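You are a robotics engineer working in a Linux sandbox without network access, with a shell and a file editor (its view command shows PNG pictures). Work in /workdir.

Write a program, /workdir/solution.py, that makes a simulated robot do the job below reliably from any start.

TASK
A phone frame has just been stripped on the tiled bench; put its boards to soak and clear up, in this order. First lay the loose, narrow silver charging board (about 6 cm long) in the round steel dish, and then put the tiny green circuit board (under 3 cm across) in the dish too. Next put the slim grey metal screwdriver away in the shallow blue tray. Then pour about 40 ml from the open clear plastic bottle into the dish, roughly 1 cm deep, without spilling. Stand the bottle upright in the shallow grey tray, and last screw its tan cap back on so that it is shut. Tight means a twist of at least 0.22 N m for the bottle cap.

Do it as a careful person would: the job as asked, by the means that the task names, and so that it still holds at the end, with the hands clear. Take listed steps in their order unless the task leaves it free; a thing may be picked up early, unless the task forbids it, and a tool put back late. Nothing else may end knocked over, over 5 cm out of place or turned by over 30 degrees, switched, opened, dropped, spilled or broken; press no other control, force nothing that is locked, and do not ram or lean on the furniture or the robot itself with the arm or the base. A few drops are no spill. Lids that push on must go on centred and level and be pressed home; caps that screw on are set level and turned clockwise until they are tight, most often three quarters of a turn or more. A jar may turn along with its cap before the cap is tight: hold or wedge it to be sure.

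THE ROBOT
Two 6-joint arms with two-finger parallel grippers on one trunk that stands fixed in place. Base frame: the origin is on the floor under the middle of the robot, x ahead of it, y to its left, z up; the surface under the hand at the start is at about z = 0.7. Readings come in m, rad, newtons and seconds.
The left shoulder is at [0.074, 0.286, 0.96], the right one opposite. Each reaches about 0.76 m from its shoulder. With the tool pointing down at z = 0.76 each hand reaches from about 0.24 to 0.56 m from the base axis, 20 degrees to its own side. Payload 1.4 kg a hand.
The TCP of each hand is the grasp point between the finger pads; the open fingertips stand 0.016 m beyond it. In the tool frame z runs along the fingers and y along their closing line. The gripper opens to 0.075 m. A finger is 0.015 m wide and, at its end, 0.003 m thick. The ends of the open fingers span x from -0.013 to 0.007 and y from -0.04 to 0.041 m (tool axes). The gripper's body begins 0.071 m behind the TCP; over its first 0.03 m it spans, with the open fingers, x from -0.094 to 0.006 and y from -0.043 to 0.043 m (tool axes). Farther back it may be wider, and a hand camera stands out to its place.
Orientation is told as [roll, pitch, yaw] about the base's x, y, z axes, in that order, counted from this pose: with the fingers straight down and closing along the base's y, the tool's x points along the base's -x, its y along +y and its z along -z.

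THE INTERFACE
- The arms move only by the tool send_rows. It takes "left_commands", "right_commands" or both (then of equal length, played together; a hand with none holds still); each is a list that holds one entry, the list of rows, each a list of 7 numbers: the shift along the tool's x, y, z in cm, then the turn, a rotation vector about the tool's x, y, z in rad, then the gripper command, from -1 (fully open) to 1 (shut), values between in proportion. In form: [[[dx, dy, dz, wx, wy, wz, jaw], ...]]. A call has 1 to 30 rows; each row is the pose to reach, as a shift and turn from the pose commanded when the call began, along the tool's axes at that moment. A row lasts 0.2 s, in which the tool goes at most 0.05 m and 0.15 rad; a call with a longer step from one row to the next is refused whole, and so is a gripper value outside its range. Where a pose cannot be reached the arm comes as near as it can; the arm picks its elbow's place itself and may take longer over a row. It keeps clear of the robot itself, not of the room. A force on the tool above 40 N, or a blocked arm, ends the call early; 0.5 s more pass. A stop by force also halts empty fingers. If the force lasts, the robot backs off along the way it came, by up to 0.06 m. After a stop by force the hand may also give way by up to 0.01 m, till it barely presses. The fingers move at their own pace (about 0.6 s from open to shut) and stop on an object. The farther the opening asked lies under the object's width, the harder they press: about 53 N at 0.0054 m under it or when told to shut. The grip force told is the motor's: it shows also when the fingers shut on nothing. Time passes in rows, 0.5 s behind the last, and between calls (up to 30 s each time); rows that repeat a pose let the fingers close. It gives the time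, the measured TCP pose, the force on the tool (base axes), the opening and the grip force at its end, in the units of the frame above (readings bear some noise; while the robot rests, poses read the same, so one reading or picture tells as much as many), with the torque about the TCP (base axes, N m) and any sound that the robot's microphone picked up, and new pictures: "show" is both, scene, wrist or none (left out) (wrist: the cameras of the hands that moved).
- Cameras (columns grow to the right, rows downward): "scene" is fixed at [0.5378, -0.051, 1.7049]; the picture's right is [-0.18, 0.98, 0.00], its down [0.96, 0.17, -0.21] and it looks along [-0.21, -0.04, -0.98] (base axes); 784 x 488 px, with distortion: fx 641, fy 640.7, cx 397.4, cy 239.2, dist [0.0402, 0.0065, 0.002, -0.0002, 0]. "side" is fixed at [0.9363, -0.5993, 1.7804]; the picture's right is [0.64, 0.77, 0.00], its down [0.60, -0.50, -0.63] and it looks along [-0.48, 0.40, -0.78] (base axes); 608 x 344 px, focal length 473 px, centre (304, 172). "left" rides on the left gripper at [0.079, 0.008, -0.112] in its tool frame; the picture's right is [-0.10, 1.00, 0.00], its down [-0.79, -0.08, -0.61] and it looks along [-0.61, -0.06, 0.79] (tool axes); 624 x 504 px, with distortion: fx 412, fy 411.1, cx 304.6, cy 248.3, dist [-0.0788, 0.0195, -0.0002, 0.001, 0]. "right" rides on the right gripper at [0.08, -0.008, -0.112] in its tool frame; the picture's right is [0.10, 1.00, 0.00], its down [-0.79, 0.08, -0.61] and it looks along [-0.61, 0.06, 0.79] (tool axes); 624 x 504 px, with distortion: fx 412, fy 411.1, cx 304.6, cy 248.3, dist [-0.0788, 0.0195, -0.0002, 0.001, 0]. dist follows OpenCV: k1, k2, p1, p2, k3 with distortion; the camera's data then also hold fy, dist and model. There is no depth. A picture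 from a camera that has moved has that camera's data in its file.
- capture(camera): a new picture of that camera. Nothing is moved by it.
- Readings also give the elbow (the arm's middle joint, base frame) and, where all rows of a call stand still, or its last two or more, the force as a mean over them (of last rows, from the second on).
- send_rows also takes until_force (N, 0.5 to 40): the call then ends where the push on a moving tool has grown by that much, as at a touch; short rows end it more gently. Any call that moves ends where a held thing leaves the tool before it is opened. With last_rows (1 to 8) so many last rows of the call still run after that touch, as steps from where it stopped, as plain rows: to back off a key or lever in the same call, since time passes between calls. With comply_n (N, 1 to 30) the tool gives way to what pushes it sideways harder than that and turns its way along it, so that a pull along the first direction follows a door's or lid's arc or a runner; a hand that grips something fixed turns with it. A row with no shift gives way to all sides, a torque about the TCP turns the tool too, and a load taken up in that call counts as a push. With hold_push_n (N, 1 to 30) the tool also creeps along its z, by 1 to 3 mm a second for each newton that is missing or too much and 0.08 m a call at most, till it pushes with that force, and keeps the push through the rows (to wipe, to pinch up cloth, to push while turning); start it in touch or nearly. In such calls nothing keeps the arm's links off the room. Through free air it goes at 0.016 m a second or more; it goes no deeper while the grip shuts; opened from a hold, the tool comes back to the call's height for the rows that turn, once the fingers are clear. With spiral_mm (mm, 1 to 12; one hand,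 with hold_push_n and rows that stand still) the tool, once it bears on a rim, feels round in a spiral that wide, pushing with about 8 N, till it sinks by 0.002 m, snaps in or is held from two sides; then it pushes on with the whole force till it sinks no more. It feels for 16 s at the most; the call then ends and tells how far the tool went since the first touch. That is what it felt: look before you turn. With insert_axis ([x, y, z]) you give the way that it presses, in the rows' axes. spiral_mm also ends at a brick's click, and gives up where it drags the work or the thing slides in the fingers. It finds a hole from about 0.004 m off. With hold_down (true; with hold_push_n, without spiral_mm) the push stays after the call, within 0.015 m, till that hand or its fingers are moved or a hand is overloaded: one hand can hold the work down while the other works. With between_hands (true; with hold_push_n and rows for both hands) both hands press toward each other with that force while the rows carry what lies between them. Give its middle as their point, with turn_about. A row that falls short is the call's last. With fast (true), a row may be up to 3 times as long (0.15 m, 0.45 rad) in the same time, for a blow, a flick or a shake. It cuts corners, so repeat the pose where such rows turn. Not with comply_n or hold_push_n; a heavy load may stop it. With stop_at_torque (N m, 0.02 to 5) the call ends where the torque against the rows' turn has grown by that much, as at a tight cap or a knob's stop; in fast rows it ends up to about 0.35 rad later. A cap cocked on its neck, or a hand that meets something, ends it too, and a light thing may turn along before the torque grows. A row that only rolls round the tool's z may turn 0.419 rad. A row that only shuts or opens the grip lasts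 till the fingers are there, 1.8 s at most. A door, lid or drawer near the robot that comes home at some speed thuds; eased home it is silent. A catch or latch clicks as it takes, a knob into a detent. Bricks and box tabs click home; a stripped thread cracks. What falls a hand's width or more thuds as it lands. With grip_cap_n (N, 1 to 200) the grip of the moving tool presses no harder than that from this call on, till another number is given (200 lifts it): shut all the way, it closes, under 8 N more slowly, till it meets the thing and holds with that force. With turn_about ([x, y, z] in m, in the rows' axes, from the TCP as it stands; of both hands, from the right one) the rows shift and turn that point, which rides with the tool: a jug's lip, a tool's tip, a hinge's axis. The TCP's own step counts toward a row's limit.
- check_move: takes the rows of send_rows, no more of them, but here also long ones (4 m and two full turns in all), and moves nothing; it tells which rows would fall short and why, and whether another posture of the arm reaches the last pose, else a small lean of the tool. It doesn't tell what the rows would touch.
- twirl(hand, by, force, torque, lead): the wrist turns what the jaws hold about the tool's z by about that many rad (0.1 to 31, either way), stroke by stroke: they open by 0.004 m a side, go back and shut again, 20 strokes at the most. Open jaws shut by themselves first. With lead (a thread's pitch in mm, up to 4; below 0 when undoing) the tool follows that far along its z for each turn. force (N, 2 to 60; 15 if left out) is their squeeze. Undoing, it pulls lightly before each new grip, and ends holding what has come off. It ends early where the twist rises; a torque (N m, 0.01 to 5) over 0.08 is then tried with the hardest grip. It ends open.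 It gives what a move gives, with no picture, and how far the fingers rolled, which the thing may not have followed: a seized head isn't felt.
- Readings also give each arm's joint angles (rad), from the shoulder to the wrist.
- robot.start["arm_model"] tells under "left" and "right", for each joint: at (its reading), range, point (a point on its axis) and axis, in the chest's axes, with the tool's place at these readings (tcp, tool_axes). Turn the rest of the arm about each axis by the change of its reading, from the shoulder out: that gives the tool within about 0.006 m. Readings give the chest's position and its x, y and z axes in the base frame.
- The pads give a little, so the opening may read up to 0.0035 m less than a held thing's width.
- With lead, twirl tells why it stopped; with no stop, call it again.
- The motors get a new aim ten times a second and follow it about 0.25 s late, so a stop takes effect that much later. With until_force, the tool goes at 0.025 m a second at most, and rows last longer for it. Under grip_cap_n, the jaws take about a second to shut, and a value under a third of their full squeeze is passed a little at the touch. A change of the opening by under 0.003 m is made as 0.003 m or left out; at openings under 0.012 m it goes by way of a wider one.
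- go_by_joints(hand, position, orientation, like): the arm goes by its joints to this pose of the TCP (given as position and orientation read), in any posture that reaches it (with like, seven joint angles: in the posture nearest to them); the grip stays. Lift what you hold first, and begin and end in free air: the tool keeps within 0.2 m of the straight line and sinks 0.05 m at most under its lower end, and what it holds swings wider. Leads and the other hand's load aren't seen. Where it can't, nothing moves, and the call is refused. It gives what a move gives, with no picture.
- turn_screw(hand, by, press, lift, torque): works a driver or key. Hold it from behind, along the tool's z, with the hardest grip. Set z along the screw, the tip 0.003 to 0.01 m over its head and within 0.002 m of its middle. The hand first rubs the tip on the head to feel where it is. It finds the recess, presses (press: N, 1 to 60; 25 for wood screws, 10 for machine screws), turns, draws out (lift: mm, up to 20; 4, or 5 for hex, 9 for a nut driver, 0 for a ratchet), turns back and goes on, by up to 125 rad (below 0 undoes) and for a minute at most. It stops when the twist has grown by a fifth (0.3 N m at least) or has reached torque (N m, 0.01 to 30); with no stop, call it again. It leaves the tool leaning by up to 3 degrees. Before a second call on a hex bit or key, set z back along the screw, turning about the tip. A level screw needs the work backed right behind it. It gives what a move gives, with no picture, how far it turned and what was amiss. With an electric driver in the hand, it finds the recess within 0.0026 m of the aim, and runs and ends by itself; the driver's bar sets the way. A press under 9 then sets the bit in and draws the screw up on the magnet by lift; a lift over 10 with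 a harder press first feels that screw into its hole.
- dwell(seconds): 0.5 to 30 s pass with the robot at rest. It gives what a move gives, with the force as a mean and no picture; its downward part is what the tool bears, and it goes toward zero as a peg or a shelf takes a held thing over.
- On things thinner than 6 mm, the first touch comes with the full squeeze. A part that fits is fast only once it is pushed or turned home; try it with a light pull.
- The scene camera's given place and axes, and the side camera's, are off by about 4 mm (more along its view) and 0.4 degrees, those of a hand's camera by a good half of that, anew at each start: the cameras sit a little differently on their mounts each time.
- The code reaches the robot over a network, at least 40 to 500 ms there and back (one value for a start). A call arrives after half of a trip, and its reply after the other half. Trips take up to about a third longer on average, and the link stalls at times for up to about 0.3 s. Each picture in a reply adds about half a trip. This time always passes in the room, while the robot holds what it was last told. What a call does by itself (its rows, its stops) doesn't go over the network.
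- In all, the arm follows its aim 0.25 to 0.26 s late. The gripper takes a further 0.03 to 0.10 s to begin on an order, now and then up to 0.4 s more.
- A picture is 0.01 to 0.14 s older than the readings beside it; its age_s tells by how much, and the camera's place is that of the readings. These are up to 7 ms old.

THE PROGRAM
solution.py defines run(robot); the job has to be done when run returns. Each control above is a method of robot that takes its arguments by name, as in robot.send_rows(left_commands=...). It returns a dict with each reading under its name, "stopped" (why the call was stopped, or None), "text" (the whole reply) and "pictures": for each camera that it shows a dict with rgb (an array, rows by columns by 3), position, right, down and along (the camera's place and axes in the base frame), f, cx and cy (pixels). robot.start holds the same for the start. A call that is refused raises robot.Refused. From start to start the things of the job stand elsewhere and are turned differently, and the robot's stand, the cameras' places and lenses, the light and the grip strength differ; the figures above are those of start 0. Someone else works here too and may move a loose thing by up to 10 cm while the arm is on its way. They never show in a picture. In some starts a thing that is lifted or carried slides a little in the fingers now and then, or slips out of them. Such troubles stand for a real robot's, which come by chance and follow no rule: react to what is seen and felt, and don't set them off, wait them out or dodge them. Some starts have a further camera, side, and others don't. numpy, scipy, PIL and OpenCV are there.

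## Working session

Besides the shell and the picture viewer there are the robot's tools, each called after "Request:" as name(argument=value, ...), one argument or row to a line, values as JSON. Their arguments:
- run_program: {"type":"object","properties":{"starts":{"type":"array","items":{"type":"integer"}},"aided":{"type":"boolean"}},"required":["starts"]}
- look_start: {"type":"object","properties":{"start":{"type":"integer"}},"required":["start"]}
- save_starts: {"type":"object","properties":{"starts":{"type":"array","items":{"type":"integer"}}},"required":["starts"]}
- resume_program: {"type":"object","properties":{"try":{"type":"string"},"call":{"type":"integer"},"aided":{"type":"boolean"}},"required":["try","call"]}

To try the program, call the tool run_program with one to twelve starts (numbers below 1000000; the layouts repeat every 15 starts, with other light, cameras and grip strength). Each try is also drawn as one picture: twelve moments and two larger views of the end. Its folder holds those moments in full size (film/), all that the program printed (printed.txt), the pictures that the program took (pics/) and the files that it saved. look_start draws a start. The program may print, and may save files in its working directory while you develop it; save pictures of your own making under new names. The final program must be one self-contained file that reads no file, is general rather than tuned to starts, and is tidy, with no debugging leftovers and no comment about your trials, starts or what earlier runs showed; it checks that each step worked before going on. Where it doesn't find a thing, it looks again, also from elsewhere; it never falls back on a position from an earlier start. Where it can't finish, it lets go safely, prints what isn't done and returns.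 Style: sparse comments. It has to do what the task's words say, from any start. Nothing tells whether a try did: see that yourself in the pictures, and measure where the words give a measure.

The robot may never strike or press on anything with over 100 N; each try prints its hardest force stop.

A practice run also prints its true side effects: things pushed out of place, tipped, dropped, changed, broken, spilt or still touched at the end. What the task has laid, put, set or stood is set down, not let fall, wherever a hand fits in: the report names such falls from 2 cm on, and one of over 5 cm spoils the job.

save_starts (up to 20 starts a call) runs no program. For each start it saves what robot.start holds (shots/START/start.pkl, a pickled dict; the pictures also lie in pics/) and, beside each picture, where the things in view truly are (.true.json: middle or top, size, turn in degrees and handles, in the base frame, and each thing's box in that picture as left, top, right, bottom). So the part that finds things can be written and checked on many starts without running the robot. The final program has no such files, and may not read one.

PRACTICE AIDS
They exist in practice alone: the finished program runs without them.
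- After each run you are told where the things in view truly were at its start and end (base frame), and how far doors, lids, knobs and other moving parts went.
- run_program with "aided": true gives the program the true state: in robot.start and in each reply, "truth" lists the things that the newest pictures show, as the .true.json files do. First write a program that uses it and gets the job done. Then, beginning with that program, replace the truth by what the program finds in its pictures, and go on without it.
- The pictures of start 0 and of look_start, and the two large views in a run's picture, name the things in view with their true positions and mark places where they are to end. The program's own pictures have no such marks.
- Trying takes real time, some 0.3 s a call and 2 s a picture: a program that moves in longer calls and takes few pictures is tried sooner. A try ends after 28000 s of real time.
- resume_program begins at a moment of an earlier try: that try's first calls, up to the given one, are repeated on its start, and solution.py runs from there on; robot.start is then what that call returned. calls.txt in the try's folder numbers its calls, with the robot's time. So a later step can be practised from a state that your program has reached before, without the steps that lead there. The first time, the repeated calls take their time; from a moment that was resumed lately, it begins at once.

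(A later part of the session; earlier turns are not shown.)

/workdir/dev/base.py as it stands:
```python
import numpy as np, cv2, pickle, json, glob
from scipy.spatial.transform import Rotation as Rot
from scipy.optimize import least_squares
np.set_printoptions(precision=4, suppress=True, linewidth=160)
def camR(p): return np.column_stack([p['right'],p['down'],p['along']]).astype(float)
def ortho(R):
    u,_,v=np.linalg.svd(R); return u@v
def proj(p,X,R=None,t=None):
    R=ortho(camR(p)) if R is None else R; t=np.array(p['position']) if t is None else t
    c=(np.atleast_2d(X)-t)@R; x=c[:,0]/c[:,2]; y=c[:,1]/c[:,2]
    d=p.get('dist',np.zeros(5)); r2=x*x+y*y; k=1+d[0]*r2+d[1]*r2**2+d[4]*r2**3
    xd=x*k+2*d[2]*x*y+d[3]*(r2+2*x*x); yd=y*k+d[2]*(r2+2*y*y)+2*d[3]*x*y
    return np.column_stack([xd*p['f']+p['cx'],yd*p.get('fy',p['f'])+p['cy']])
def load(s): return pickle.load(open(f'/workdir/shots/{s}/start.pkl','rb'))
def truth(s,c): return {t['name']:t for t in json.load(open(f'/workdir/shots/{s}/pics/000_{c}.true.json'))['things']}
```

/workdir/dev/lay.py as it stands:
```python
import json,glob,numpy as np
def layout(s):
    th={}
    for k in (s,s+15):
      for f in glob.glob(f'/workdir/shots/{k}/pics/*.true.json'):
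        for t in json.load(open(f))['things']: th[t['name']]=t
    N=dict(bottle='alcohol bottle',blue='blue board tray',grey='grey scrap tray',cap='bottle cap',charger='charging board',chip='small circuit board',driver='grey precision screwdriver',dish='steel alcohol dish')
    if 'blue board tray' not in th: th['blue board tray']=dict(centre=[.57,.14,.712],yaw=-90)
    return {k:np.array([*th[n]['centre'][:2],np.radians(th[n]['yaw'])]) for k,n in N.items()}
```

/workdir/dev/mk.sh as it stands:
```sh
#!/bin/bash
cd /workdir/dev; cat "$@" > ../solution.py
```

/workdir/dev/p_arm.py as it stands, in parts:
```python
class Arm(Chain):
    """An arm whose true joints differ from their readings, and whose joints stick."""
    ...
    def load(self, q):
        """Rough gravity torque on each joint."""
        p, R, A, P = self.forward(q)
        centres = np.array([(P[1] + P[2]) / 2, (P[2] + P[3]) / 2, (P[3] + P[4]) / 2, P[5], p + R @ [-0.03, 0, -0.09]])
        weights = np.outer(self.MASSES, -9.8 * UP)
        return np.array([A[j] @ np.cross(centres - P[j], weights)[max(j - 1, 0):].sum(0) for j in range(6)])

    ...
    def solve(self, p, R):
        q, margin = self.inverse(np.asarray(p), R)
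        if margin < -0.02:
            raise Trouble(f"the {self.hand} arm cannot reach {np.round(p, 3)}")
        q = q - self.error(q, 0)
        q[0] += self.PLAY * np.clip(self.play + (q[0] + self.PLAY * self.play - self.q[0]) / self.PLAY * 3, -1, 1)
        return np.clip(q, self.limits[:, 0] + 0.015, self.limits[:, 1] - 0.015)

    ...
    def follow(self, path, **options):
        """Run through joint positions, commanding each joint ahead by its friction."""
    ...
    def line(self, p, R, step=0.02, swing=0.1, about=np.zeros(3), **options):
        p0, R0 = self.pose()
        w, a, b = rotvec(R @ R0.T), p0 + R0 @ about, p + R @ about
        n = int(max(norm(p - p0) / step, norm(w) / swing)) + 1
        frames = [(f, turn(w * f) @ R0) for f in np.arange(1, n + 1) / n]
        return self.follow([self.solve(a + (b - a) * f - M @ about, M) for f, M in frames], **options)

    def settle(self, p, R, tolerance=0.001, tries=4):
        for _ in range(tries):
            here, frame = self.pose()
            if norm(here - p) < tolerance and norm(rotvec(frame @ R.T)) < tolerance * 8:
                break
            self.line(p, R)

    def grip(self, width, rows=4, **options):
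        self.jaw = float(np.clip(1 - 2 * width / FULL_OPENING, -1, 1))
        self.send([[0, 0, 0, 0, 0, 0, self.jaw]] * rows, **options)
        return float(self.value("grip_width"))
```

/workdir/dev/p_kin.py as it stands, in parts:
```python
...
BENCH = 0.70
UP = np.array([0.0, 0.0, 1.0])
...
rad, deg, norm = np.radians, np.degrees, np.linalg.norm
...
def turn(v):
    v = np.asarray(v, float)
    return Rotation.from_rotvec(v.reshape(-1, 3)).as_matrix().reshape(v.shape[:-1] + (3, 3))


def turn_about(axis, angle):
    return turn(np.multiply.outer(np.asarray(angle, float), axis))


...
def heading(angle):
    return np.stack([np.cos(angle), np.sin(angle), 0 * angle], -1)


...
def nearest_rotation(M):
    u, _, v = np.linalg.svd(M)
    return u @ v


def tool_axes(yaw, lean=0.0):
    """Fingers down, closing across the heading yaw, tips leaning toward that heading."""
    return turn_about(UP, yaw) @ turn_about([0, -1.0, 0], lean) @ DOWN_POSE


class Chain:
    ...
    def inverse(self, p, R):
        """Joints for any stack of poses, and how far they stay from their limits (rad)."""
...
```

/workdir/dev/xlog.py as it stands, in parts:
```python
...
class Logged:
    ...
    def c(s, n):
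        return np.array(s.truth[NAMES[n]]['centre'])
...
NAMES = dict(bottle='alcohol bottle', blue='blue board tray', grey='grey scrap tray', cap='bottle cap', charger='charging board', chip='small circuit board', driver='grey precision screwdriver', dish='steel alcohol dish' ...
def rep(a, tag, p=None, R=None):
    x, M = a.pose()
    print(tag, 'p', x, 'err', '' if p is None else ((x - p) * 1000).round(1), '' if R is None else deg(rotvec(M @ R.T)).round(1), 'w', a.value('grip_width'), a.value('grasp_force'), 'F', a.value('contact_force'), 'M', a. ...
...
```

View /workdir/v/m.png

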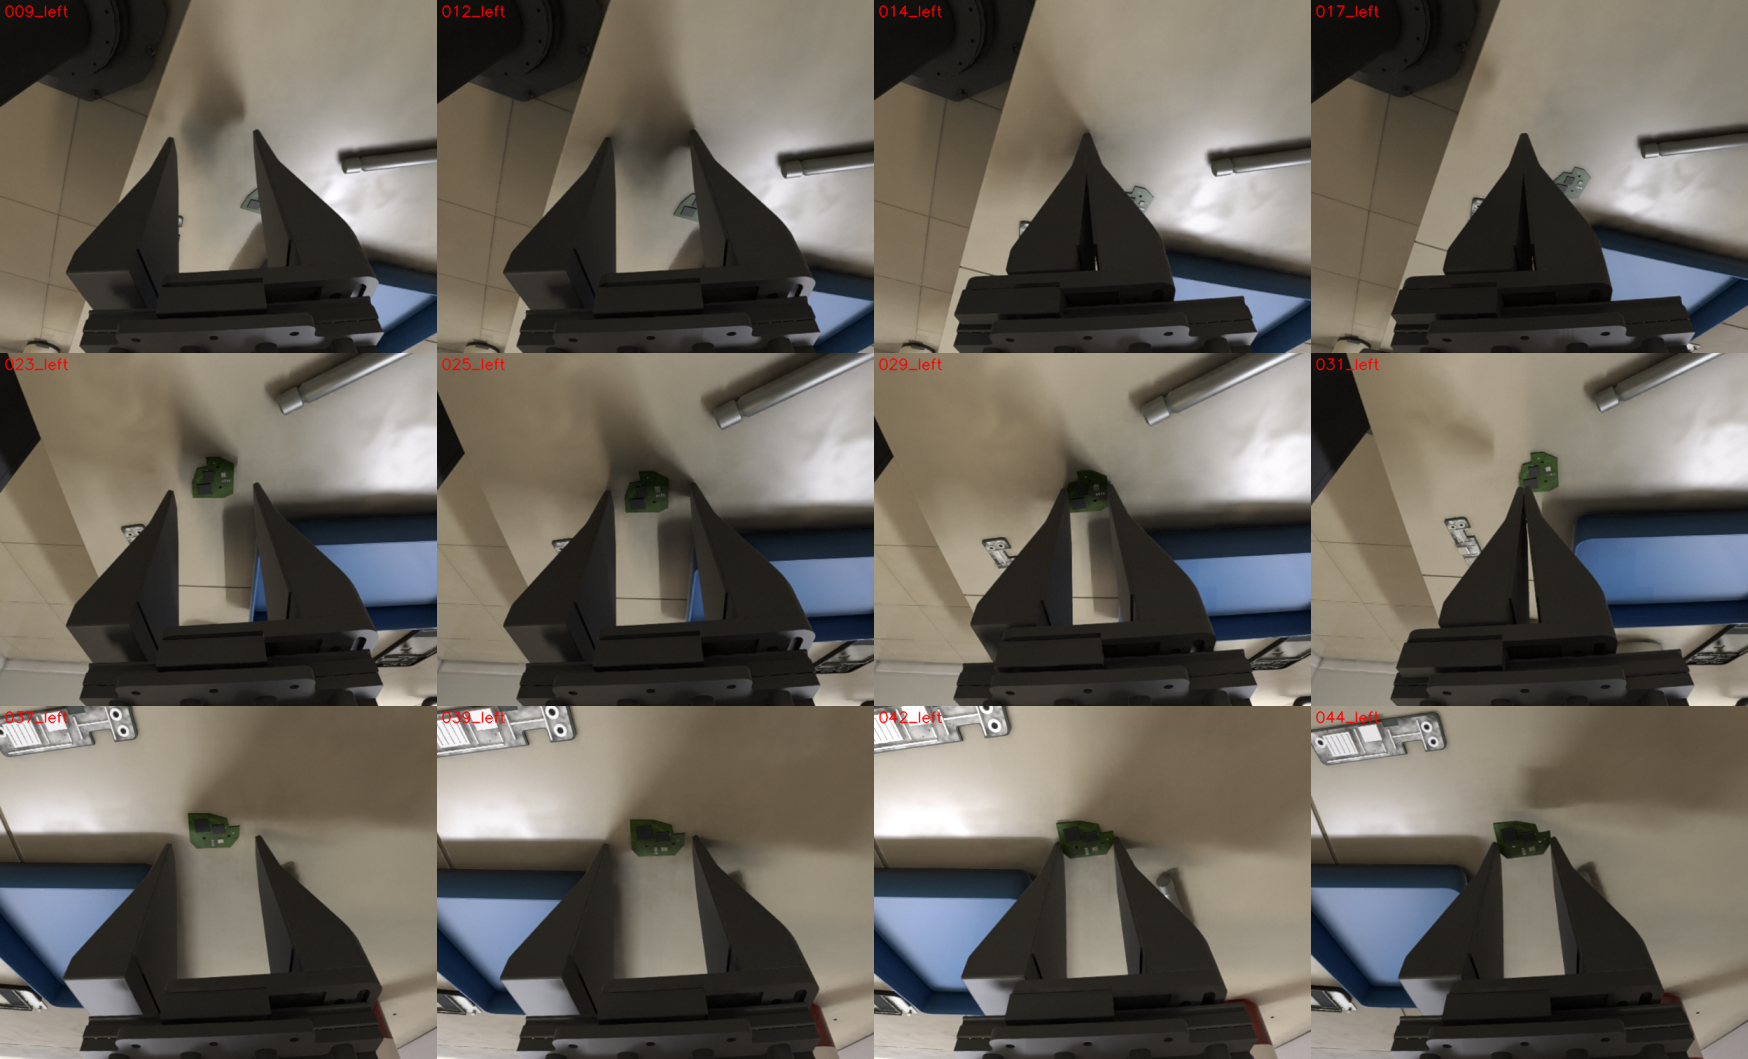

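```bash
cd /workdir/dev; cat e13.py; cat e4.py; python3 -c "
import lay,numpy as np
np.set_printoptions(precision=3,suppress=True,linewidth=200)
for s in range(15):
    l=lay.layout(s); print(s,' '.join(f'{k}({v[0]:.2f},{v[1]:.2f},{np.degrees(v[2]):.0f})' for k,v in l.items()))
"
```

```text
from p_kin import *
from base import load
from lay import layout
c=Chain(load(0),'right')
box=np.array(list(itertools.product([-.098,-.044,.01],[-.062,0,.062],[-.10,-.066])))
S=np.vstack([np.c_[box,np.zeros(len(box))],[[.079,0,-.112,.024],[-.044,0,-.166,.05],[0,.04,.01,.008],[0,-.04,.01,.008]]])
def clear(p,R): return ((p[...,None,:]+np.einsum('...ij,kj->...ki',R,S[:,:3]))[...,2]-S[:,3]).min(-1)
h0=.075
for flip in (0,):
 for al in (45,50,55,60,65,70,75,80):
  out=[];det=[]
  for s in range(15):
    L=layout(s); b=np.r_[L['bottle'][:2],.7]; g=np.r_[L['grey'][:2],.7]; d=np.r_[L['dish'][:2],.7]
    psi=rad(np.arange(-180,180,5.)); G=tool_axes(psi,rad(al))@turn([0,0,np.pi*flip]); G0=G[36]
    mg=c.inverse(b+UP*h0,G)[1]; mp=c.inverse(g+UP*h0,G)[1]
    phi,chi=np.meshgrid(rad(np.arange(-180,180,10.)),rad(np.arange(-180,180,10.))); phi=phi.ravel();chi=chi.ravel(); m=np.full(len(phi),9.)
    for th,lz in zip(rad([90,100,110,125]),[.10,.08,.07,.07]):
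        B=turn_about(UP,chi)@turn([0,th,0])@turn_about(UP,-phi); R=B@G0; lip=d+UP*lz
        p=lip-B@UP*(.156-h0); mm=c.inverse(p,R)[1]; m=np.minimum(m,np.where(clear(p,R)>.735,mm,-1))
    k=m.argmax(); out.append([mg.max(),mp.max(),m[k]]); det.append((int(deg(psi[mg.argmax()])),int(deg(phi[k])),int(deg(chi[k]))))
  out=np.array(out); print(flip,al,'min',out.min(0).round(2),'med',np.median(out,0).round(2),det[:3],det[11],det[14])
from kin import *
from mont import mont
from scipy.ndimage import map_coordinates, distance_transform_edt as edt
views,masks,st=pickle.load(open('views0.pkl','rb'))
def rrect(a,b,r,step=0.006):
    P=[];N=[]
    for k,(sx,sy) in enumerate([(1,1),(-1,1),(-1,-1),(1,-1)]):
        a0=k*np.pi/2; c=np.array([sx*(a-r),sy*(b-r)]); n=np.array([np.cos(a0),np.sin(a0)]); t=np.array([-n[1],n[0]])
        ln=2*((b if k%2==0 else a)-r); m=int(round(ln/step))
        for i in range(m): P.append(c+r*n-t*ln*(1-(i+.5)/m)); N.append(n)
        m=max(1,int(round(r*np.pi/2/step)))
        for i in range(m):
            an=a0+(i+.5)/m*np.pi/2; n=np.array([np.cos(an),np.sin(an)]); P.append(c+r*n); N.append(n)
    return np.array(P),np.array(N)
SH=dict(blue=(.095,.065,.012,.724,.005,.006),grey=(.095,.065,.012,.724,.005,.006),cap=(.016,.016,.016,.722,0,.003),dish=(.0435,.0435,.0435,.732,None,.006),chg=(.008,.031,.002,.7015,None,.003),phone=(.075,.036,.008,.705,0,.008))
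PO=dict(blue=(.505,.061,6),grey=(.363,-.298,-175),cap=(.39,-.06,0),dish=(.529,-.134,0),chg=(.334,.073,14),phone=(.65,-.1,-90))
names=list(SH); LOC={n:rrect(*SH[n][:3],SH[n][5]) for n in names}
def pts(n,cam,d=np.zeros(7)):
    P,N=LOC[n]; a,b,r,z,tp,_=SH[n]; x,y,w=PO[n]; w=np.radians(w)+d[2]*10
    P=P+N*d[3]+N*(np.abs(N).min(1)*d[5]+np.abs(N[:,0])*d[6]*(a!=b))[:,None]
    M=np.array([[np.cos(w),-np.sin(w)],[np.sin(w),np.cos(w)]]); P=P@M.T+[x+d[0],y+d[1]]; N=N@M.T
    X=np.column_stack([P,np.full(len(P),z)])
    if tp is not None and n!='cap':
        B=np.column_stack([P-N*(tp+d[4]),np.full(len(P),.7)]); wn=np.column_stack([N,np.full(len(P),-tp/(z-.7))])
        vis=((cam-X)*wn).sum(1)>0; X=np.where(vis[:,None],B,X)
    return X,np.column_stack([-N[:,1],N[:,0],np.zeros(len(P))])
def campose(v,e): return rv(e[3:])@ortho(camR(v['p'])),np.array(v['p']['position'])+e[:3]
def valid(v,u):
    ok=(u[:,0]>4)&(u[:,0]<619)&(u[:,1]>4)&(u[:,1]<499); ui=np.clip(np.nan_to_num(u),0,[623,503]).astype(int)
    return ok&(masks[v['h']][ui[:,1],ui[:,0]]==0)
def infront(X,R,t):
    c=(X-t)@R; return (c[:,2]>0.03)&(np.hypot(c[:,0],c[:,1])<1.1*c[:,2])
def search(v,e,rng,D):
    R,t=campose(v,e); out=[]
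    for n in names:
        X,T=pts(n,v['cam'],D[n]); u=proj(v['p'],X,R,t); d=proj(v['p'],X+T*1e-3,R,t)-u; d/=np.linalg.norm(d,axis=1)[:,None]; nn=np.column_stack([d[:,1],-d[:,0]])
        ok=valid(v,u)&infront(X,R,t); s=np.arange(-rng,rng+.01,.25)
        if ok.sum()<4: continue
        g=u[ok,None]+s[None,:,None]*nn[ok,None]
        im=v['chroma'] if n in('blue',) else v['log']
        pr=np.stack([map_coordinates(im[...,c],[g[...,1],g[...,0]],order=1,mode='nearest') for c in range(im.shape[2])],-1)
        gr=np.linalg.norm(pr[:,4:]-pr[:,:-4],axis=2); k=(gr*np.exp(-.5*(s[2:-2]/rng)**2)).argmax(1); 
        good=(gr[np.arange(len(k)),k]>0.03)&(k>0)&(k<gr.shape[1]-1)
        out.append((n,np.flatnonzero(ok)[good],(u[ok]+s[2:-2][k][:,None]*nn[ok])[good],nn[ok][good]))
    return out
def res(v,e,M,D):
    R,t=campose(v,e); return np.concatenate([((proj(v['p'],pts(n,v['cam'],D[n])[0][i],R,t)-u)*nn).sum(1) for n,i,u,nn in M]+[[]])
if __name__=='__main__':
  D={n:np.zeros(7) for n in names}
  for v in views:
    f=cv2.GaussianBlur(v['p']['rgb'].astype(np.float32),(0,0),.7); v['log']=np.log(f+10); v['chroma']=((f[...,2]-f[...,0])/100)[...,None]; v['cam']=np.array(v['p']['position'])
    G=[cv2.GaussianBlur(np.sqrt(np.minimum(np.linalg.norm(cv2.Sobel(v['log'],-1,1,0),axis=2)**2+np.linalg.norm(cv2.Sobel(v['log'],-1,0,1),axis=2)**2,1)),(0,0),s) for s in (3,)]
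    G[0]*=1-masks[v['h']]
    X=np.vstack([pts(n,v['cam'])[0] for n in names]); R,t=campose(v,np.zeros(6)); X=X[infront(X,R,t)]; best=(-1,)
    for rz in np.radians(np.arange(-6,6.1,1)):
        u0=proj(v['p'],X,R@rv([0,0,rz]),t); ux=(proj(v['p'],X,R@rv([.01,0,rz]),t)-u0)/.01; uy=(proj(v['p'],X,R@rv([0,.01,rz]),t)-u0)/.01
        a=np.radians(np.arange(-6,6.1,.4)); A,B=np.meshgrid(a,a); u=u0+A.ravel()[:,None,None]*ux+B.ravel()[:,None,None]*uy
        sc=map_coordinates(G[0],[u[...,1],u[...,0]],order=0).sum(1); k=sc.argmax()
        if sc[k]>best[0]: best=(sc[k],R@np.array([A.ravel()[k],B.ravel()[k],rz]))
    v['e']=np.r_[0,0,0,best[1]]
  W=np.r_[[1/.02]*3,[1/.1]*3]
  for it in range(4):
    for v in views:
      for rng in ([14,10,6,4] if it==0 else [4,3]):
        v['M']=search(v,v['e'],rng,D)
        r=least_squares(lambda e:np.r_[res(v,e,v['M'],D),e*W],v['e'],loss='cauchy',f_scale=rng/6,x_scale=1/W,max_nfev=8); v['e']=r.x; v['cov']=np.linalg.inv(r.jac.T@r.jac)
      rr=res(v,v['e'],v['M'],D); v['n']=(np.abs(rr)<1).sum(); v['frac']=np.mean(np.abs(rr)<1)
    good=[v for v in views if v['frac']>.55 and v['n']>40]
    n=len(names)*7; H=np.eye(n)/.002**2; g=np.concatenate([D[k] for k in names])/.002**2
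    for v in good:
        x0=np.r_[v['e'],np.concatenate([D[k] for k in names])]
        F=lambda x:res(v,x[:6],v['M'],dict(zip(names,x[6:].reshape(-1,7)))); r0=F(x0)
        Jm=np.column_stack([(F(x0+np.eye(len(x0))[i]*1e-5)-r0)/1e-5 for i in range(len(x0))]); w=1/(1+(r0/.5)**2)
        h=Jm.T@(Jm*w[:,None]); b=Jm.T@(w*r0); K=h[6:,:6]@np.linalg.inv(h[:6,:6]+np.diag(W**2)); H+=h[6:,6:]-K@h[:6,6:]; g+=b[6:]-K@(b[:6]+W**2*v['e'])
    dd=-np.linalg.solve(H,g).reshape(-1,7)
    for k,d in zip(names,dd): D[k]=D[k]+d
    print(len(good),np.mean([v['frac'] for v in good]))
  for k in names: print(k,D[k]*1000)
  ims=[]
  for i,v in enumerate(views):
    if i%6==0: print(i,v['h'],v['n'],round(v['frac'],2),np.round(v['e'][:3]*1000,1),np.round(np.degrees(v['e'][3:]),2),np.round(np.sqrt(np.diag(v['cov']))*[1e3,1e3,1e3,57,57,57],2))
    im=v['p']['rgb'][...,::-1].copy(); R,t=campose(v,v['e'])
    for n in names:
        X=pts(n,v['cam'],D[n])[0]; X=X[infront(X,R,t)]
        for u in proj(v['p'],X,R,t): cv2.circle(im,tuple(np.round(u).astype(int)),1,(0,0,255),-1)
    ims.append(im); del v['log'],v['chroma']
  mont(ims[2::8],4,'m',scale=.6); pickle.dump(views,open('views0f.pkl','wb'))
0 bottle(0.61,-0.29,104) blue(0.51,0.06,6) grey(0.36,-0.30,-175) cap(0.39,-0.06,-90) charger(0.33,0.07,14) chip(0.33,0.17,-60) driver(0.44,0.21,33) dish(0.53,-0.13,172)
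1 bottle(0.56,-0.20,98) blue(0.47,0.19,-90) grey(0.37,-0.21,143) cap(0.29,-0.01,-90) charger(0.34,0.18,65) chip(0.29,0.13,68) driver(0.24,0.18,-8) dish(0.42,0.03,-11)
2 bottle(0.59,-0.18,163) blue(0.52,0.19,-90) grey(0.41,-0.23,-73) cap(0.34,-0.01,-90) charger(0.28,0.06,-78) chip(0.31,0.19,140) driver(0.35,0.24,-20) dish(0.44,-0.01,129)
3 bottle(0.59,-0.24,148) blue(0.52,0.19,-90) grey(0.34,-0.18,108) cap(0.34,-0.01,-90) charger(0.37,0.06,-70) chip(0.27,0.10,152) driver(0.28,0.33,-80) dish(0.48,0.01,-144)
4 bottle(0.59,-0.18,6) blue(0.52,0.29,-90) grey(0.38,-0.13,18) cap(0.34,0.09,-90) charger(0.35,0.14,121) chip(0.32,0.20,99) driver(0.38,0.28,151) dish(0.45,0.09,64)
5 bottle(0.63,-0.36,97) blue(0.52,0.19,-90) grey(0.35,-0.26,58) cap(0.34,-0.01,-90) charger(0.41,0.08,-163) chip(0.26,0.10,40) driver(0.36,0.28,-155) dish(0.43,-0.01,87)
6 bottle(0.67,-0.28,-24) blue(0.57,0.24,-90) grey(0.43,-0.21,-58) cap(0.39,0.04,-90) charger(0.34,0.09,16) chip(0.37,0.18,161) driver(0.34,0.38,119) dish(0.52,-0.01,-79)
7 bottle(0.53,-0.16,-119) blue(0.47,0.24,-90) grey(0.26,-0.16,76) cap(0.29,0.04,-90) charger(0.25,0.15,23) chip(0.38,0.21,-143) driver(0.23,0.28,-103) dish(0.44,-0.01,161)
8 bottle(0.60,-0.23,60) blue(0.52,0.24,-90) grey(0.35,-0.11,-23) cap(0.34,0.04,-90) charger(0.25,0.19,3) chip(0.33,0.33,169) driver(0.39,0.20,140) dish(0.49,0.07,12)
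9 bottle(0.54,-0.34,-128) blue(0.52,0.19,-90) grey(0.38,-0.23,-109) cap(0.34,-0.01,-90) charger(0.34,0.10,-170) chip(0.33,0.28,-65) driver(0.41,0.14,124) dish(0.45,-0.01,-92)
10 bottle(0.66,-0.19,103) blue(0.52,0.29,-90) grey(0.38,-0.05,-176) cap(0.34,0.09,-90) charger(0.26,0.09,109) chip(0.29,0.28,133) driver(0.40,0.37,-115) dish(0.49,0.10,70)
11 bottle(0.64,-0.27,92) blue(0.62,0.19,-90) grey(0.44,-0.30,-81) cap(0.44,-0.01,-90) charger(0.38,-0.00,118) chip(0.53,0.18,-92) driver(0.50,0.29,108) dish(0.53,-0.01,-31)
12 bottle(0.49,-0.28,-156) blue(0.47,0.19,-90) grey(0.30,-0.16,-10) cap(0.29,-0.01,-90) charger(0.26,0.19,-132) chip(0.21,0.14,-82) driver(0.34,0.33,-127) dish(0.40,0.00,136)
13 bottle(0.63,-0.31,133) blue(0.57,0.14,-90) grey(0.43,-0.29,148) cap(0.39,-0.06,-90) charger(0.42,0.05,-97) chip(0.35,0.10,-121) driver(0.40,0.30,-116) dish(0.50,-0.06,-126)
14 bottle(0.69,-0.17,75) blue(0.52,0.24,-90) grey(0.33,-0.25,92) cap(0.34,0.04,-90) charger(0.37,0.17,-150) chip(0.46,0.10,138) driver(0.30,0.19,115) dish(0.47,0.03,95)
```

View /workdir/start0/pics/000_side.png

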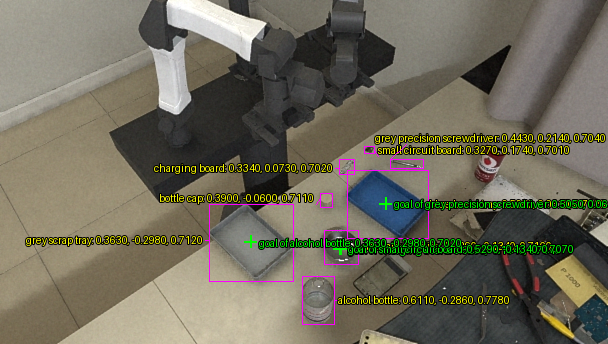

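```bash
cd /workdir/dev; cat > x5.py <<'EOF'
def look_from(L, eye, target):
    best = None
    d = (target - eye) / norm(target - eye)
    for roll in rad(np.arange(-180, 180, 10.)):
        r0 = np.cross(d, UP); r0 /= norm(r0)
        C = turn(d * roll) @ np.column_stack([r0, np.cross(d, r0), d]) @ turn([-rad(20), 0, 0])
        M = np.column_stack([[-0.10, 1.00, 0.00], [-0.79, -0.08, -0.61], [-0.61, -0.06, 0.79]])
        R = C @ nearest_rotation(M).T; p = eye - R @ [0.079, 0.008, -0.112]
        m = L.inverse(p, R)[1]
        if best is None or m > best[0]: best = (m, p, R)
    return best
def joints(a, p, R, step=.09):
    q = a.solve(p, R); n = int(abs(q - a.q).max() / step * 1.6) + 2
    return a.follow(list(np.linspace(a.q, q, n)[1:]))
def main(r):
    L, A = Arm(r, 'left'), Arm(r, 'right')
    L.offset = rad([-0.45, 0.87, -0.77, 1.15, 0.12, -1.26]); A.offset = rad([-0.49, 0.52, -0.01, 0.64, -0.71, -3.14])
    b = r.c('bottle') * [1, 1, 0] + UP * BENCH; d = r.c('dish') * [1, 1, 0] + UP * BENCH; g = r.c('grey') * [1, 1, 0] + UP * .702
    print(r.truth[NAMES['bottle']])
    m, p, R = look_from(L, d + [-.1, .16, .22], d + UP * .03); print('look', m, p)
    joints(L, p, R)
    h0, al = .075, rad(62)
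    psi = np.arctan2(*(b - A.base)[1::-1]); G = tool_axes(psi, al)
    back = -G[:, 2] * .075
    joints(A, b + UP * (h0 + .1) + back * 2, G)
    A.line(b + UP * h0 + back, G); A.settle(b + UP * h0 + back, G); rep(A, 'pre', b + UP * h0 + back, G)
    r.capture(camera='right'); r.capture(camera='scene')
    b = r.c('bottle') * [1, 1, 0] + UP * BENCH; print(r.truth[NAMES['bottle']])
    A.line(b + UP * h0 + back, G)
    A.line(b + UP * h0, G, step=.006); rep(A, 'at', b + UP * h0, G); r.capture(camera='right'); print(r.truth[NAMES['bottle']])
    A.grip(0, rows=4, grip_cap_n=30); rep(A, 'shut', b + UP * h0, G); r.capture(camera='right'); print(r.truth[NAMES['bottle']])
    A.line(b + UP * (h0 + .08), G, step=.01); rep(A, 'lift', b + UP * (h0 + .08), G); r.capture(camera='side'); print(r.truth[NAMES['bottle']])
    G0 = tool_axes(0, al)
    phi, chi = np.meshgrid(rad(np.arange(-30, 31, 10.)), rad(np.arange(60, 180, 10.))); phi = phi.ravel(); chi = chi.ravel(); m = np.full(len(phi), 9.)
    def pose(th, lz, phi, chi):
        B = turn_about(UP, chi) @ turn([0, th, 0]) @ turn_about(UP, -phi)
        lip = d + UP * lz - heading(chi) * .012
        return lip - B @ UP * (.156 - h0) - turn_about(UP, chi) @ turn([0, th, 0]) @ [.0135, 0, 0], B @ G0
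    for th, lz in zip(rad([70, 90, 100, 110, 125]), [.13, .08, .07, .06, .06]):
        m = np.minimum(m, A.inverse(*pose(th, lz, phi, chi))[1])
    k = (m - abs(phi) * .3).argmax(); phi, chi = phi[k], chi[k]; print('pour', m[k], deg(phi), deg(chi))
    joints(A, *pose(rad(60), .17, phi, chi), step=.06); r.capture(camera='side'); print(r.truth[NAMES['bottle']])
    for th, lz in [(80, .11), (90, .085), (94, .08), (97, .075), (100, .07), (102, .07), (104, .07), (106, .07), (108, .07), (110, .07)]:
        p, R = pose(rad(th), lz, phi, chi)
        A.line(p, R, step=.008, swing=.02, about=G0.T @ [0, 0, .08]); rep(A, 'tilt %d' % th, p, R)
        r.capture(camera='left'); r.dwell(seconds=2); r.capture(camera='left'); print(r.truth[NAMES['bottle']], r.truth[NAMES['dish']])
    r.capture(camera='right'); r.capture(camera='scene'); r.capture(camera='side')
    A.line(*pose(rad(85), .09, phi, chi), swing=.05, about=G0.T @ [0, 0, .08])
    A.line(*pose(rad(60), .17, phi, chi), swing=.05)
    G = tool_axes(np.arctan2(*(g - A.base)[1::-1]), al)
    joints(A, g + UP * (h0 + .09), G, step=.06); rep(A, 'over tray', g + UP * (h0 + .09), G)
    r.capture(camera='left'); r.capture(camera='scene'); print(r.truth[NAMES['bottle']])
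    A.line(g + UP * (h0 + .01), G, step=.01); rep(A, 'low', g + UP * (h0 + .01), G); r.capture(camera='side'); print(r.truth[NAMES['bottle']])
    A.line(g + UP * (h0 - .003), G, step=.003); rep(A, 'down', g + UP * h0, G); r.capture(camera='side'); print(r.truth[NAMES['bottle']])
    A.grip(.075); rep(A, 'open', g + UP * h0, G)
    A.line(g + UP * h0 - G[:, 2] * .075, G, step=.008); r.capture(camera='right'); print(r.truth[NAMES['bottle']])
EOF
./mk.sh p_kin.py p_arm.py xlog.py x5.py
```

```text
(no output)
```

Request:
run_program(
  starts=[0],
  aided=true,
)

```text
start 0: the program crashed; ended at 109 s after 68 calls; force stops 0; side effects: alcohol bottle tipped; alcohol bottle is still touched; picture: runs/006_start0/film.png
truly, at the start (base frame, m): charging board middle [0.334, 0.073, 0.702], turned 14.0 degrees; dish top [0.529, -0.134, 0.704], turned 172.0 degrees; small circuit board middle [0.327, 0.174, 0.701], turned -60.0 degrees; steel alcohol dish middle [0.529, -0.134, 0.716], turned 172.0 degrees; grey precision screwdriver middle [0.443, 0.214, 0.704], turned 33.0 degrees; board tray top [0.505, 0.061, 0.702], turned 6.0 degrees; alcohol bottle middle [0.611, -0.286, 0.778], turned 104.0 degrees; scrap tray top [0.363, -0.298, 0.702], turned -175.0 degrees; bottle cap middle [0.39, -0.06, 0.711], turned -90.0 degrees; grey scrap tray middle [0.363, -0.298, 0.712], turned -175.0 degrees; blue board tray middle [0.505, 0.061, 0.712], turned 6.0 degrees
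truly, at the end (base frame, m): charging board middle [0.334, 0.073, 0.702], turned 14.0 degrees; dish top [0.529, -0.134, 0.704], turned 172.0 degrees; small circuit board middle [0.327, 0.174, 0.701], turned -60.0 degrees; steel alcohol dish middle [0.529, -0.134, 0.716], turned 172.0 degrees; grey precision screwdriver middle [0.443, 0.214, 0.704], turned 33.0 degrees; board tray top [0.505, 0.061, 0.702], turned 6.0 degrees; alcohol bottle middle [0.397, -0.294, 0.772], turned 99.0 degrees; scrap tray top [0.367, -0.297, 0.702], turned -176.0 degrees; grey scrap tray middle [0.367, -0.297, 0.712], turned -176.0 degrees; bottle cap middle [0.39, -0.06, 0.711], turned -90.0 degrees; blue board tray middle [0.505, 0.061, 0.712], turned 6.0 degrees; foil tape strip middle [0.634, -0.062, 0.702], turned -90.0 degrees; stripped phone frame middle [0.65, -0.1, 0.703], turned -90.0 degrees; foil tape tail middle [0.654, -0.062, 0.702], turned to -0.2 degrees (shut 0.0, open 100.0); foil tape tail middle [0.67, -0.062, 0.702], turned to 0.2 degrees (shut 0.0, open 100.0); narrow charger lead tip middle [0.643, -0.543, 0.703], turned 179.0 degrees
truly, parts that move: foil tape tail turns from 0 (shut) to 100 (open) degrees: -0.2 at the start, -0.2 to -0.2 on the way, -0.2 at the end; foil tape tail turns from 0 (shut) to 100 (open) degrees: 0.2 at the start, 0.2 to 0.2 on the way, 0.2 at the end
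.7965] err [  2.1  -2.9 -11.4] [ 7.   2.3 -0. ] w 0.0673 26.0 F [-2.  -1.2  0.3] M [0.02 0.   0.02] t 80.0
{'name': 'alcohol bottle', 'centre': [0.562, -0.211, 0.801], 'size': [0.071, 0.071, 0.156], 'yaw': -160.0, 'tilt': 99, 'foot_top_z': [0.752, 0.85]} {'name': 'steel alcohol dish', 'centre': [0.529, -0.134, 0.716], 'size': [0.088, 0.086, 0.032], 'yaw': 172.0, 'tilt': 0, 'foot_top_z': [0.7, 0.732]}
  [call 54 send_rows] None ['right hand out of reach, approached as far as the arm can: row 2 (row 2: the arm would meet the other arm; short by 0.003 m and 0.035 rad)']
tilt 110 p [ 0.5604 -0.2166  0.7968] err [  2.9  -4.1 -13.6] [ 8.9  2.9 -0. ] w 0.0673 26.0 F [-1.4 -0.7  0.5] M [0.06 0.04 0.02] t 84.4
{'name': 'alcohol bottle', 'centre': [0.562, -0.211, 0.801], 'size': [0.071, 0.071, 0.156], 'yaw': -160.0, 'tilt': 100, 'foot_top_z': [0.751, 0.85]} {'name': 'steel alcohol dish', 'centre': [0.529, -0.134, 0.716], 'size': [0.088, 0.086, 0.032], 'yaw': 172.0, 'tilt': 0, 'foot_top_z': [0.7, 0.732]}
over tray p [ 0.3623 -0.2987  0.8633] err [-0.7 -0.7 -3.7] [-0.3  0.1  0.1] w 0.068 29.1 F [ 3.3  0.6 -1.9] M [-0.01  0.11  0.  ] t 105.3
{'name': 'alcohol bottle', 'centre': [0.392, -0.296, 0.846], 'size': [0.071, 0.071, 0.156], 'yaw': 98.0, 'tilt': 62, 'foot_top_z': [0.771, 0.922]}
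low p [ 0.3657 -0.297   0.7889] err [2.7 1.  1.9] [ 0.3 -0.2 -0. ] w 0.0679 30.0 F [-1.6 -1.2  2.8] M [-0.02  0.08  0.03] t 108.4
{'name': 'alcohol bottle', 'centre': [0.397, -0.294, 0.772], 'size': [0.071, 0.071, 0.156], 'yaw': 99.0, 'tilt': 60, 'foot_top_z': [0.695, 0.849]}
Traceback (most recent call last):
  File "solution.py", line 226, in run
    main(r)
    ~~~~^^^
  File "solution.py", line 282, in main
    A.line(g + UP * (h0 - .003), G, step=.003); rep(A, 'down', g + UP * h0, G); r.capture(camera='side'); print(r.truth[NAMES['bottle']])
    ~~~~~~^^^^^^^^^^^^^^^^^^^^^^^^^^^^^^^^^^^^
  File "solution.py", line 185, in line
    return self.follow([self.solve(a + (b - a) * f - M @ about, M) for f, M in frames], **options)
                        ~~~~~~~~~~^^^^^^^^^^^^^^^^^^^^^^^^^^^^^^^^
  File "solution.py", line 147, in solve
    raise Trouble(f"the {self.hand} arm cannot reach {np.round(p, 3)}")
<run_path>.Trouble: the right arm cannot reach [ 0.364 -0.298  0.779]
```

```bash
cd /workdir/dev; cut -c1-260 ../runs/006_start0/printed.txt | sed "s/'size': \[[^]]*\], //g; s/'name': //g" | head -50
```

```text
{'alcohol bottle', 'centre': [0.611, -0.286, 0.778], 'yaw': 104.0, 'tilt': 0, 'foot_top_z': [0.7, 0.856]}
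look 0.979536267606427 [ 0.455  -0.0838  0.8418]
  [call 1 send_rows] None ['left hand out of reach, approached as far as the arm can: row 15 (row 15: the arm would meet the other arm; short by 0.009 m and 0.07 rad)']
pre p [ 0.5451 -0.2873  0.8096] err [ 0.3  0.4 -0.6] [0.1 0.1 0.2] w 0.075 0.2 F [-5.7 -0.5  3. ] M [-0.08  0.02  0.01] t 15.2
{'alcohol bottle', 'centre': [0.611, -0.286, 0.778], 'yaw': 104.0, 'tilt': 0, 'foot_top_z': [0.7, 0.856]}
at p [ 0.6102 -0.287   0.7741] err [-0.8 -1.  -0.9] [-0.3  0.1 -0.1] w 0.075 0.1 F [-3.3 -0.8  2.4] M [ 0.02 -0.03  0.03] t 20.4
{'alcohol bottle', 'centre': [0.611, -0.286, 0.778], 'yaw': 104.0, 'tilt': 0, 'foot_top_z': [0.7, 0.856]}
shut p [ 0.6113 -0.2871  0.7746] err [ 0.3 -1.1 -0.4] [-0.4  0.1 -0. ] w 0.0673 26.1 F [-0.9  0.3  1.5] M [ 0.01  0.03 -0.03] t 22.6
{'alcohol bottle', 'centre': [0.611, -0.284, 0.778], 'yaw': 105.0, 'tilt': 0, 'foot_top_z': [0.7, 0.856]}
lift p [ 0.6054 -0.286   0.8458] err [-5.6  0.  -9.2] [ 0.2  2.  -0. ] w 0.0673 26.6 F [ 0.5 -0.2 -3.7] M [-0.03 -0.07 -0.01] t 25.6
{'alcohol bottle', 'centre': [0.604, -0.282, 0.849], 'yaw': 105.0, 'tilt': 2, 'foot_top_z': [0.769, 0.928]}
pour 0.424537327754678 10.0 110.0
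{'alcohol bottle', 'centre': [0.561, -0.215, 0.847], 'yaw': -158.0, 'tilt': 59, 'foot_top_z': [0.775, 0.919]}
tilt 80 p [ 0.5608 -0.2232  0.8087] err [-0.4 -0.7 -0.6] [0.3 0.3 0.1] w 0.0673 26.0 F [ 0.3 -1.1 -0.9] M [0.07 0.07 0.04] t 41.2
{'alcohol bottle', 'centre': [0.562, -0.219, 0.814], 'yaw': -159.0, 'tilt': 78, 'foot_top_z': [0.762, 0.866]} {'steel alcohol dish', 'centre': [0.529, -0.134, 0.716], 'yaw': 172.0, '
tilt 90 p [ 0.56   -0.222   0.7968] err [-0.8 -0.6 -1.7] [-0.1  0.1 -0.2] w 0.0673 26.1 F [-2.8 -2.3  0.8] M [0.09 0.08 0.05] t 47.5
{'alcohol bottle', 'centre': [0.561, -0.217, 0.802], 'yaw': -159.0, 'tilt': 89, 'foot_top_z': [0.763, 0.841]} {'steel alcohol dish', 'centre': [0.529, -0.134, 0.716], 'yaw': 172.0, '
tilt 94 p [ 0.5649 -0.2183  0.8032] err [4.5 2.  4.1] [ 0.4 -1.1  0.3] w 0.0673 26.7 F [-1.3 -1.3 -0.3] M [0.08 0.03 0.02] t 52.5
{'alcohol bottle', 'centre': [0.566, -0.213, 0.808], 'yaw': -159.0, 'tilt': 93, 'foot_top_z': [0.767, 0.848]} {'steel alcohol dish', 'centre': [0.529, -0.134, 0.716], 'yaw': 172.0, '
tilt 97 p [ 0.5578 -0.2208  0.7974] err [-2.2 -1.6 -0.9] [-0.2  0.8 -0.1] w 0.0673 26.1 F [-3.1 -2.6  1.5] M [0.11 0.03 0.04] t 57.3
{'alcohol bottle', 'centre': [0.559, -0.216, 0.802], 'yaw': -160.0, 'tilt': 96, 'foot_top_z': [0.756, 0.847]} {'steel alcohol dish', 'centre': [0.529, -0.134, 0.716], 'yaw': 172.0, '
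tilt 100 p [ 0.5603 -0.2176  0.7962] err [ 0.7  0.4 -1.1] [-0.2 -0.3 -0.2] w 0.0673 26.4 F [-4.7 -2.7  0.8] M [ 0.06  0.03 -0.02] t 62.2
{'alcohol bottle', 'centre': [0.562, -0.212, 0.8], 'yaw': -160.0, 'tilt': 99, 'foot_top_z': [0.752, 0.849]} {'steel alcohol dish', 'centre': [0.529, -0.134, 0.716], 'yaw': 172.0, 'ti
  [call 38 send_rows] None ['right hand out of reach, approached as far as the arm can: row 2 (row 2: the arm would meet the other arm; short by 0.003 m and 0.017 rad)']
tilt 102 p [ 0.5604 -0.2172  0.7971] err [ 1.1 -0.1 -3. ] [ 1.5  0.2 -0.1] w 0.0673 26.2 F [-2.9 -2.4  0.5] M [0.07 0.01 0.03] t 66.6
{'alcohol bottle', 'centre': [0.562, -0.212, 0.801], 'yaw': -160.0, 'tilt': 99, 'foot_top_z': [0.752, 0.851]} {'steel alcohol dish', 'centre': [0.529, -0.134, 0.716], 'yaw': 172.0, '
  [call 42 send_rows] None ['right hand out of reach, approached as far as the arm can: row 3 (row 3: the arm would meet the other arm; short by 0.004 m and 0.052 rad)']
tilt 104 p [ 0.5604 -0.2172  0.7971] err [ 1.5 -1.1 -5.6] [ 3.3  0.9 -0.1] w 0.0673 26.3 F [-2.2 -1.6  0.6] M [0.07 0.04 0.03] t 71.2
{'alcohol bottle', 'centre': [0.562, -0.212, 0.801], 'yaw': -160.0, 'tilt': 99, 'foot_top_z': [0.752, 0.851]} {'steel alcohol dish', 'centre': [0.529, -0.134, 0.716], 'yaw': 172.0, '
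  [call 46 send_rows] None ['right hand out of reach, approached as far as the arm can: row 2 (row 2: the arm would meet the other arm; short by 0.004 m and 0.035 rad)']
tilt 106 p [ 0.5602 -0.2172  0.7966] err [ 1.7 -2.3 -8.8] [ 5.1  1.6 -0.1] w 0.0673 25.9 F [-1.4 -2.   0.5] M [0.05 0.06 0.04] t 75.6
{'alcohol bottle', 'centre': [0.562, -0.212, 0.801], 'yaw': -160.0, 'tilt': 99, 'foot_top_z': [0.752, 0.85]} {'steel alcohol dish', 'centre': [0.529, -0.134, 0.716], 'yaw': 172.0, 't
  [call 50 send_rows] None ['right hand out of reach, approached as far as the arm can: row 2 (row 2: the arm would meet the other arm; short by 0.004 m and 0.035 rad)']
tilt 108 p [ 0.5601 -0.2167  0.7965] err [  2.1  -2.9 -11.4] [ 7.   2.3 -0. ] w 0.0673 26.0 F [-2.  -1.2  0.3] M [0.02 0.   0.02] t 80.0
{'alcohol bottle', 'centre': [0.562, -0.211, 0.801], 'yaw': -160.0, 'tilt': 99, 'foot_top_z': [0.752, 0.85]} {'steel alcohol dish', 'centre': [0.529, -0.134, 0.716], 'yaw': 172.0, 't
  [call 54 send_rows] None ['right hand out of reach, approached as far as the arm can: row 2 (row 2: the arm would meet the other arm; short by 0.003 m and 0.035 rad)']
tilt 110 p [ 0.5604 -0.2166  0.7968] err [  2.9  -4.1 -13.6] [ 8.9  2.9 -0. ] w 0.0673 26.0 F [-1.4 -0.7  0.5] M [0.06 0.04 0.02] t 84.4
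{'alcohol bottle', 'centre': [0.562, -0.211, 0.801], 'yaw': -160.0, 'tilt': 100, 'foot_top_z': [0.751, 0.85]} {'steel alcohol dish', 'centre': [0.529, -0.134, 0.716], 'yaw': 172.0, '
over tray p [ 0.3623 -0.2987  0.8633] err [-0.7 -0.7 -3.7] [-0.3  0.1  0.1] w 0.068 29.1 F [ 3.3  0.6 -1.9] M [-0.01  0.11  0.  ] t 105.3
{'alcohol bottle', 'centre': [0.392, -0.296, 0.846], 'yaw': 98.0, 'tilt': 62, 'foot_top_z': [0.771, 0.922]}
low p [ 0.3657 -0.297   0.7889] err [2.7 1.  1.9] [ 0.3 -0.2 -0. ] w 0.0679 30.0 F [-1.6 -1.2  2.8] M [-0.02  0.08  0.03] t 108.4
{'alcohol bottle', 'centre': [0.397, -0.294, 0.772], 'yaw': 99.0, 'tilt': 60, 'foot_top_z': [0.695, 0.849]}
Traceback (most recent call last):
  File "solution.py", line 226, in run
    main(r)
    ~~~~^^^
```

View /workdir/runs/006_start0/film.png

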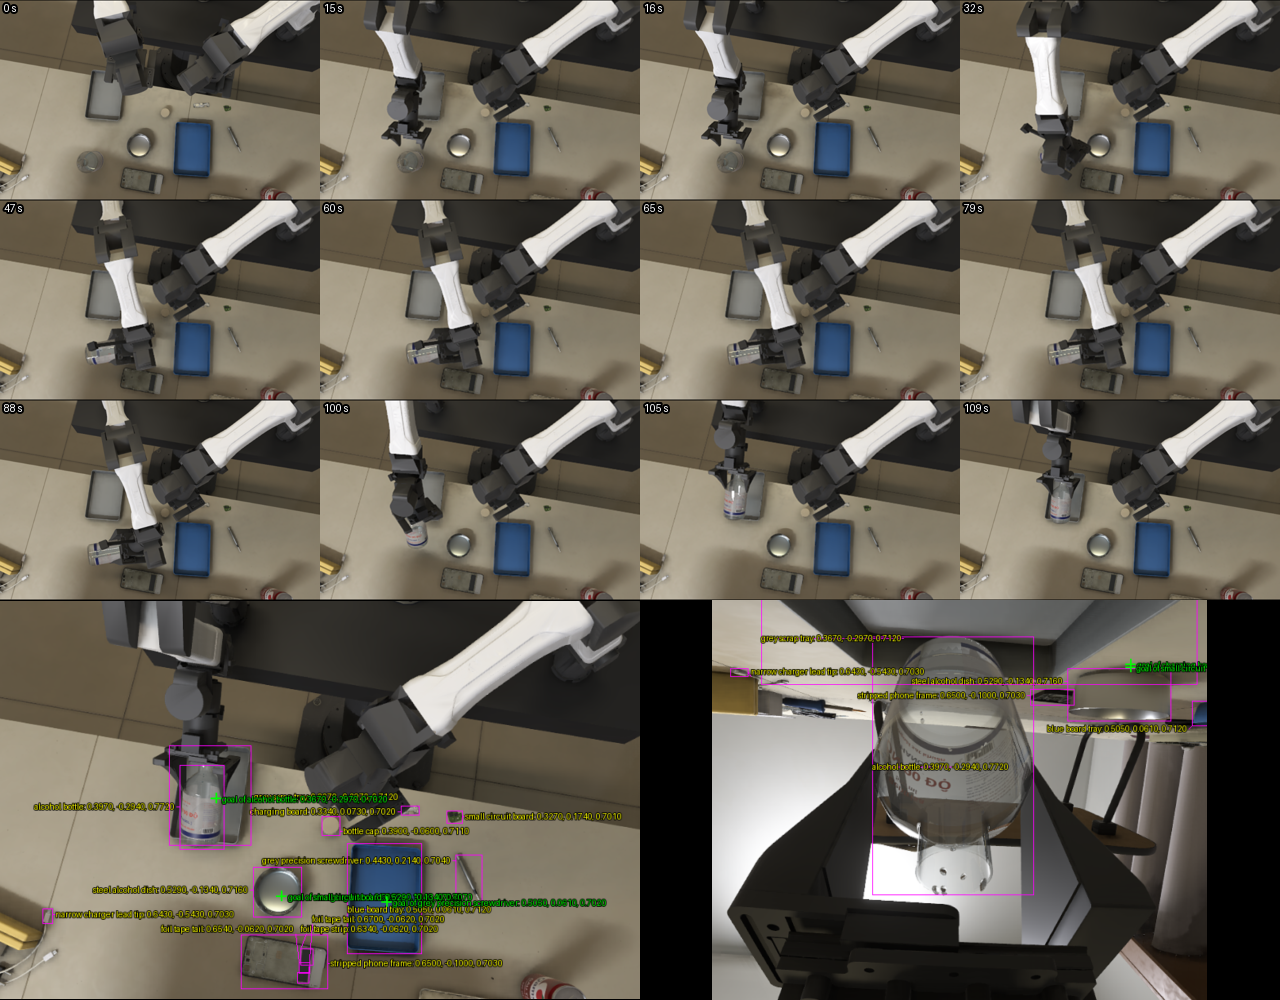

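```bash
cd /workdir/dev; ls ../runs/006_start0/pics | grep png | tr '\n' ' '; tail -14 ../runs/006_start0/calls.txt; python3 - <<'EOF'
import pickle,numpy as np
log=pickle.load(open('../runs/006_start0/log.pkl','rb'))
for i,(n,k,o) in enumerate(log):
    if i>=56 and n=='send_rows': print(i,o['t'],len(k['right_commands'][0]),o['right_position'],o['right_orientation'],o['right_joint angles'],o['right_grip_width'],o['right_grasp_force'],o['right_contact_force'])
print(log[62][2]['text'])
EOF
```

```text
000_left.png 000_right.png 000_scene.png 000_side.png 007_right.png 009_scene.png 012_right.png 015_right.png 017_side.png 021_side.png 024_left.png 026_left.png 029_left.png 031_left.png 033_left.png 036_left.png 038_left.png 041_left.png 043_left.png 045_left.png 048_left.png 050_left.png 053_left.png 055_left.png 057_left.png 060_left.png 062_left.png 064_left.png 067_left.png 069_left.png 070_right.png 071_scene.png 072_side.png 079_left.png 081_scene.png 083_side.png 55 84.6 s capture
56 87.4 s dwell
57 87.7 s capture
58 88.0 s capture
59 88.3 s capture
60 88.6 s capture
61 90.9 s send_rows
62 93.6 s send_rows
63 100.1 s send_rows
64 105.3 s send_rows
65 105.5 s capture
66 105.8 s capture
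67 108.4 s send_rows
68 108.6 s capture
61 90.9 7 [0.5609, -0.2214, 0.803] [-0.234, 0.398, 1.765] [0.372, 0.946, 0.0, 1.302, 0.716, 1.997, -1.48] 0.0673 26.4 [3.7, 2.6, -2.6]
62 93.6 10 [0.5607, -0.2178, 0.8471] [-0.171, -0.033, 1.785] [0.239, 0.852, 0.0, 1.154, 0.965, 1.541, -1.539] 0.0673 25.9 [-0.6, -0.6, -2.5]
63 100.1 29 [0.4735, -0.2797, 0.8691] [-0.449, -0.545, 0.867] [0.108, 0.222, 0.0, 2.18, 0.051, 1.564, -0.63] 0.068 29.4 [3.4, 1.0, -1.6]
64 105.3 22 [0.3648, -0.2965, 0.8679] [0.086, -1.098, -0.099] [0.01, -0.239, 0.0, 2.969, -0.689, 1.583, 0.049] 0.068 29.1 [3.3, 0.6, -1.9]
67 108.4 9 [0.3689, -0.2931, 0.7938] [0.108, -1.103, -0.115] [0.021, 0.51, 0.0, 3.011, -1.485, 1.583, 0.061] 0.0679 30.0 [-1.6, -1.2, 2.8]
t: 93.6
left_position: [0.3509, -0.0098, 0.893]
left_orientation: [0.087, -0.29, -0.838]
left_contact_force: [-1.4, 0.3, 0.0]
left_moment: [-0.01, 0.02, -0.01]
left_grip_width: 0.075
left_grasp_force: 0.1
left_joint angles: [0.852, 0.525, 0.0, 1.499, 0.831, 1.662, 0.012]
left_elbow: [0.16, 0.1851, 1.189]
right_position: [0.5607, -0.2178, 0.8471]
right_orientation: [-0.171, -0.033, 1.785]
right_contact_force: [-0.6, -0.6, -2.5]
right_moment: [0.01, -0.1, -0.04]
right_grip_width: 0.0673
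right_grasp_force: 25.9
right_joint angles: [0.239, 0.852, 0.0, 1.154, 0.965, 1.541, -1.539]
right_elbow: [0.272, -0.2481, 1.1339]
right joints allow a turn about the tool's z of: [3.665, -0.349]
chest position: [-0.0, -0.0, 0.9601]
chest axes: [[1.0, 0.0, 0.0], [0.0, 1.0, 0.0], [0.0, 0.0, 1.0]]
```

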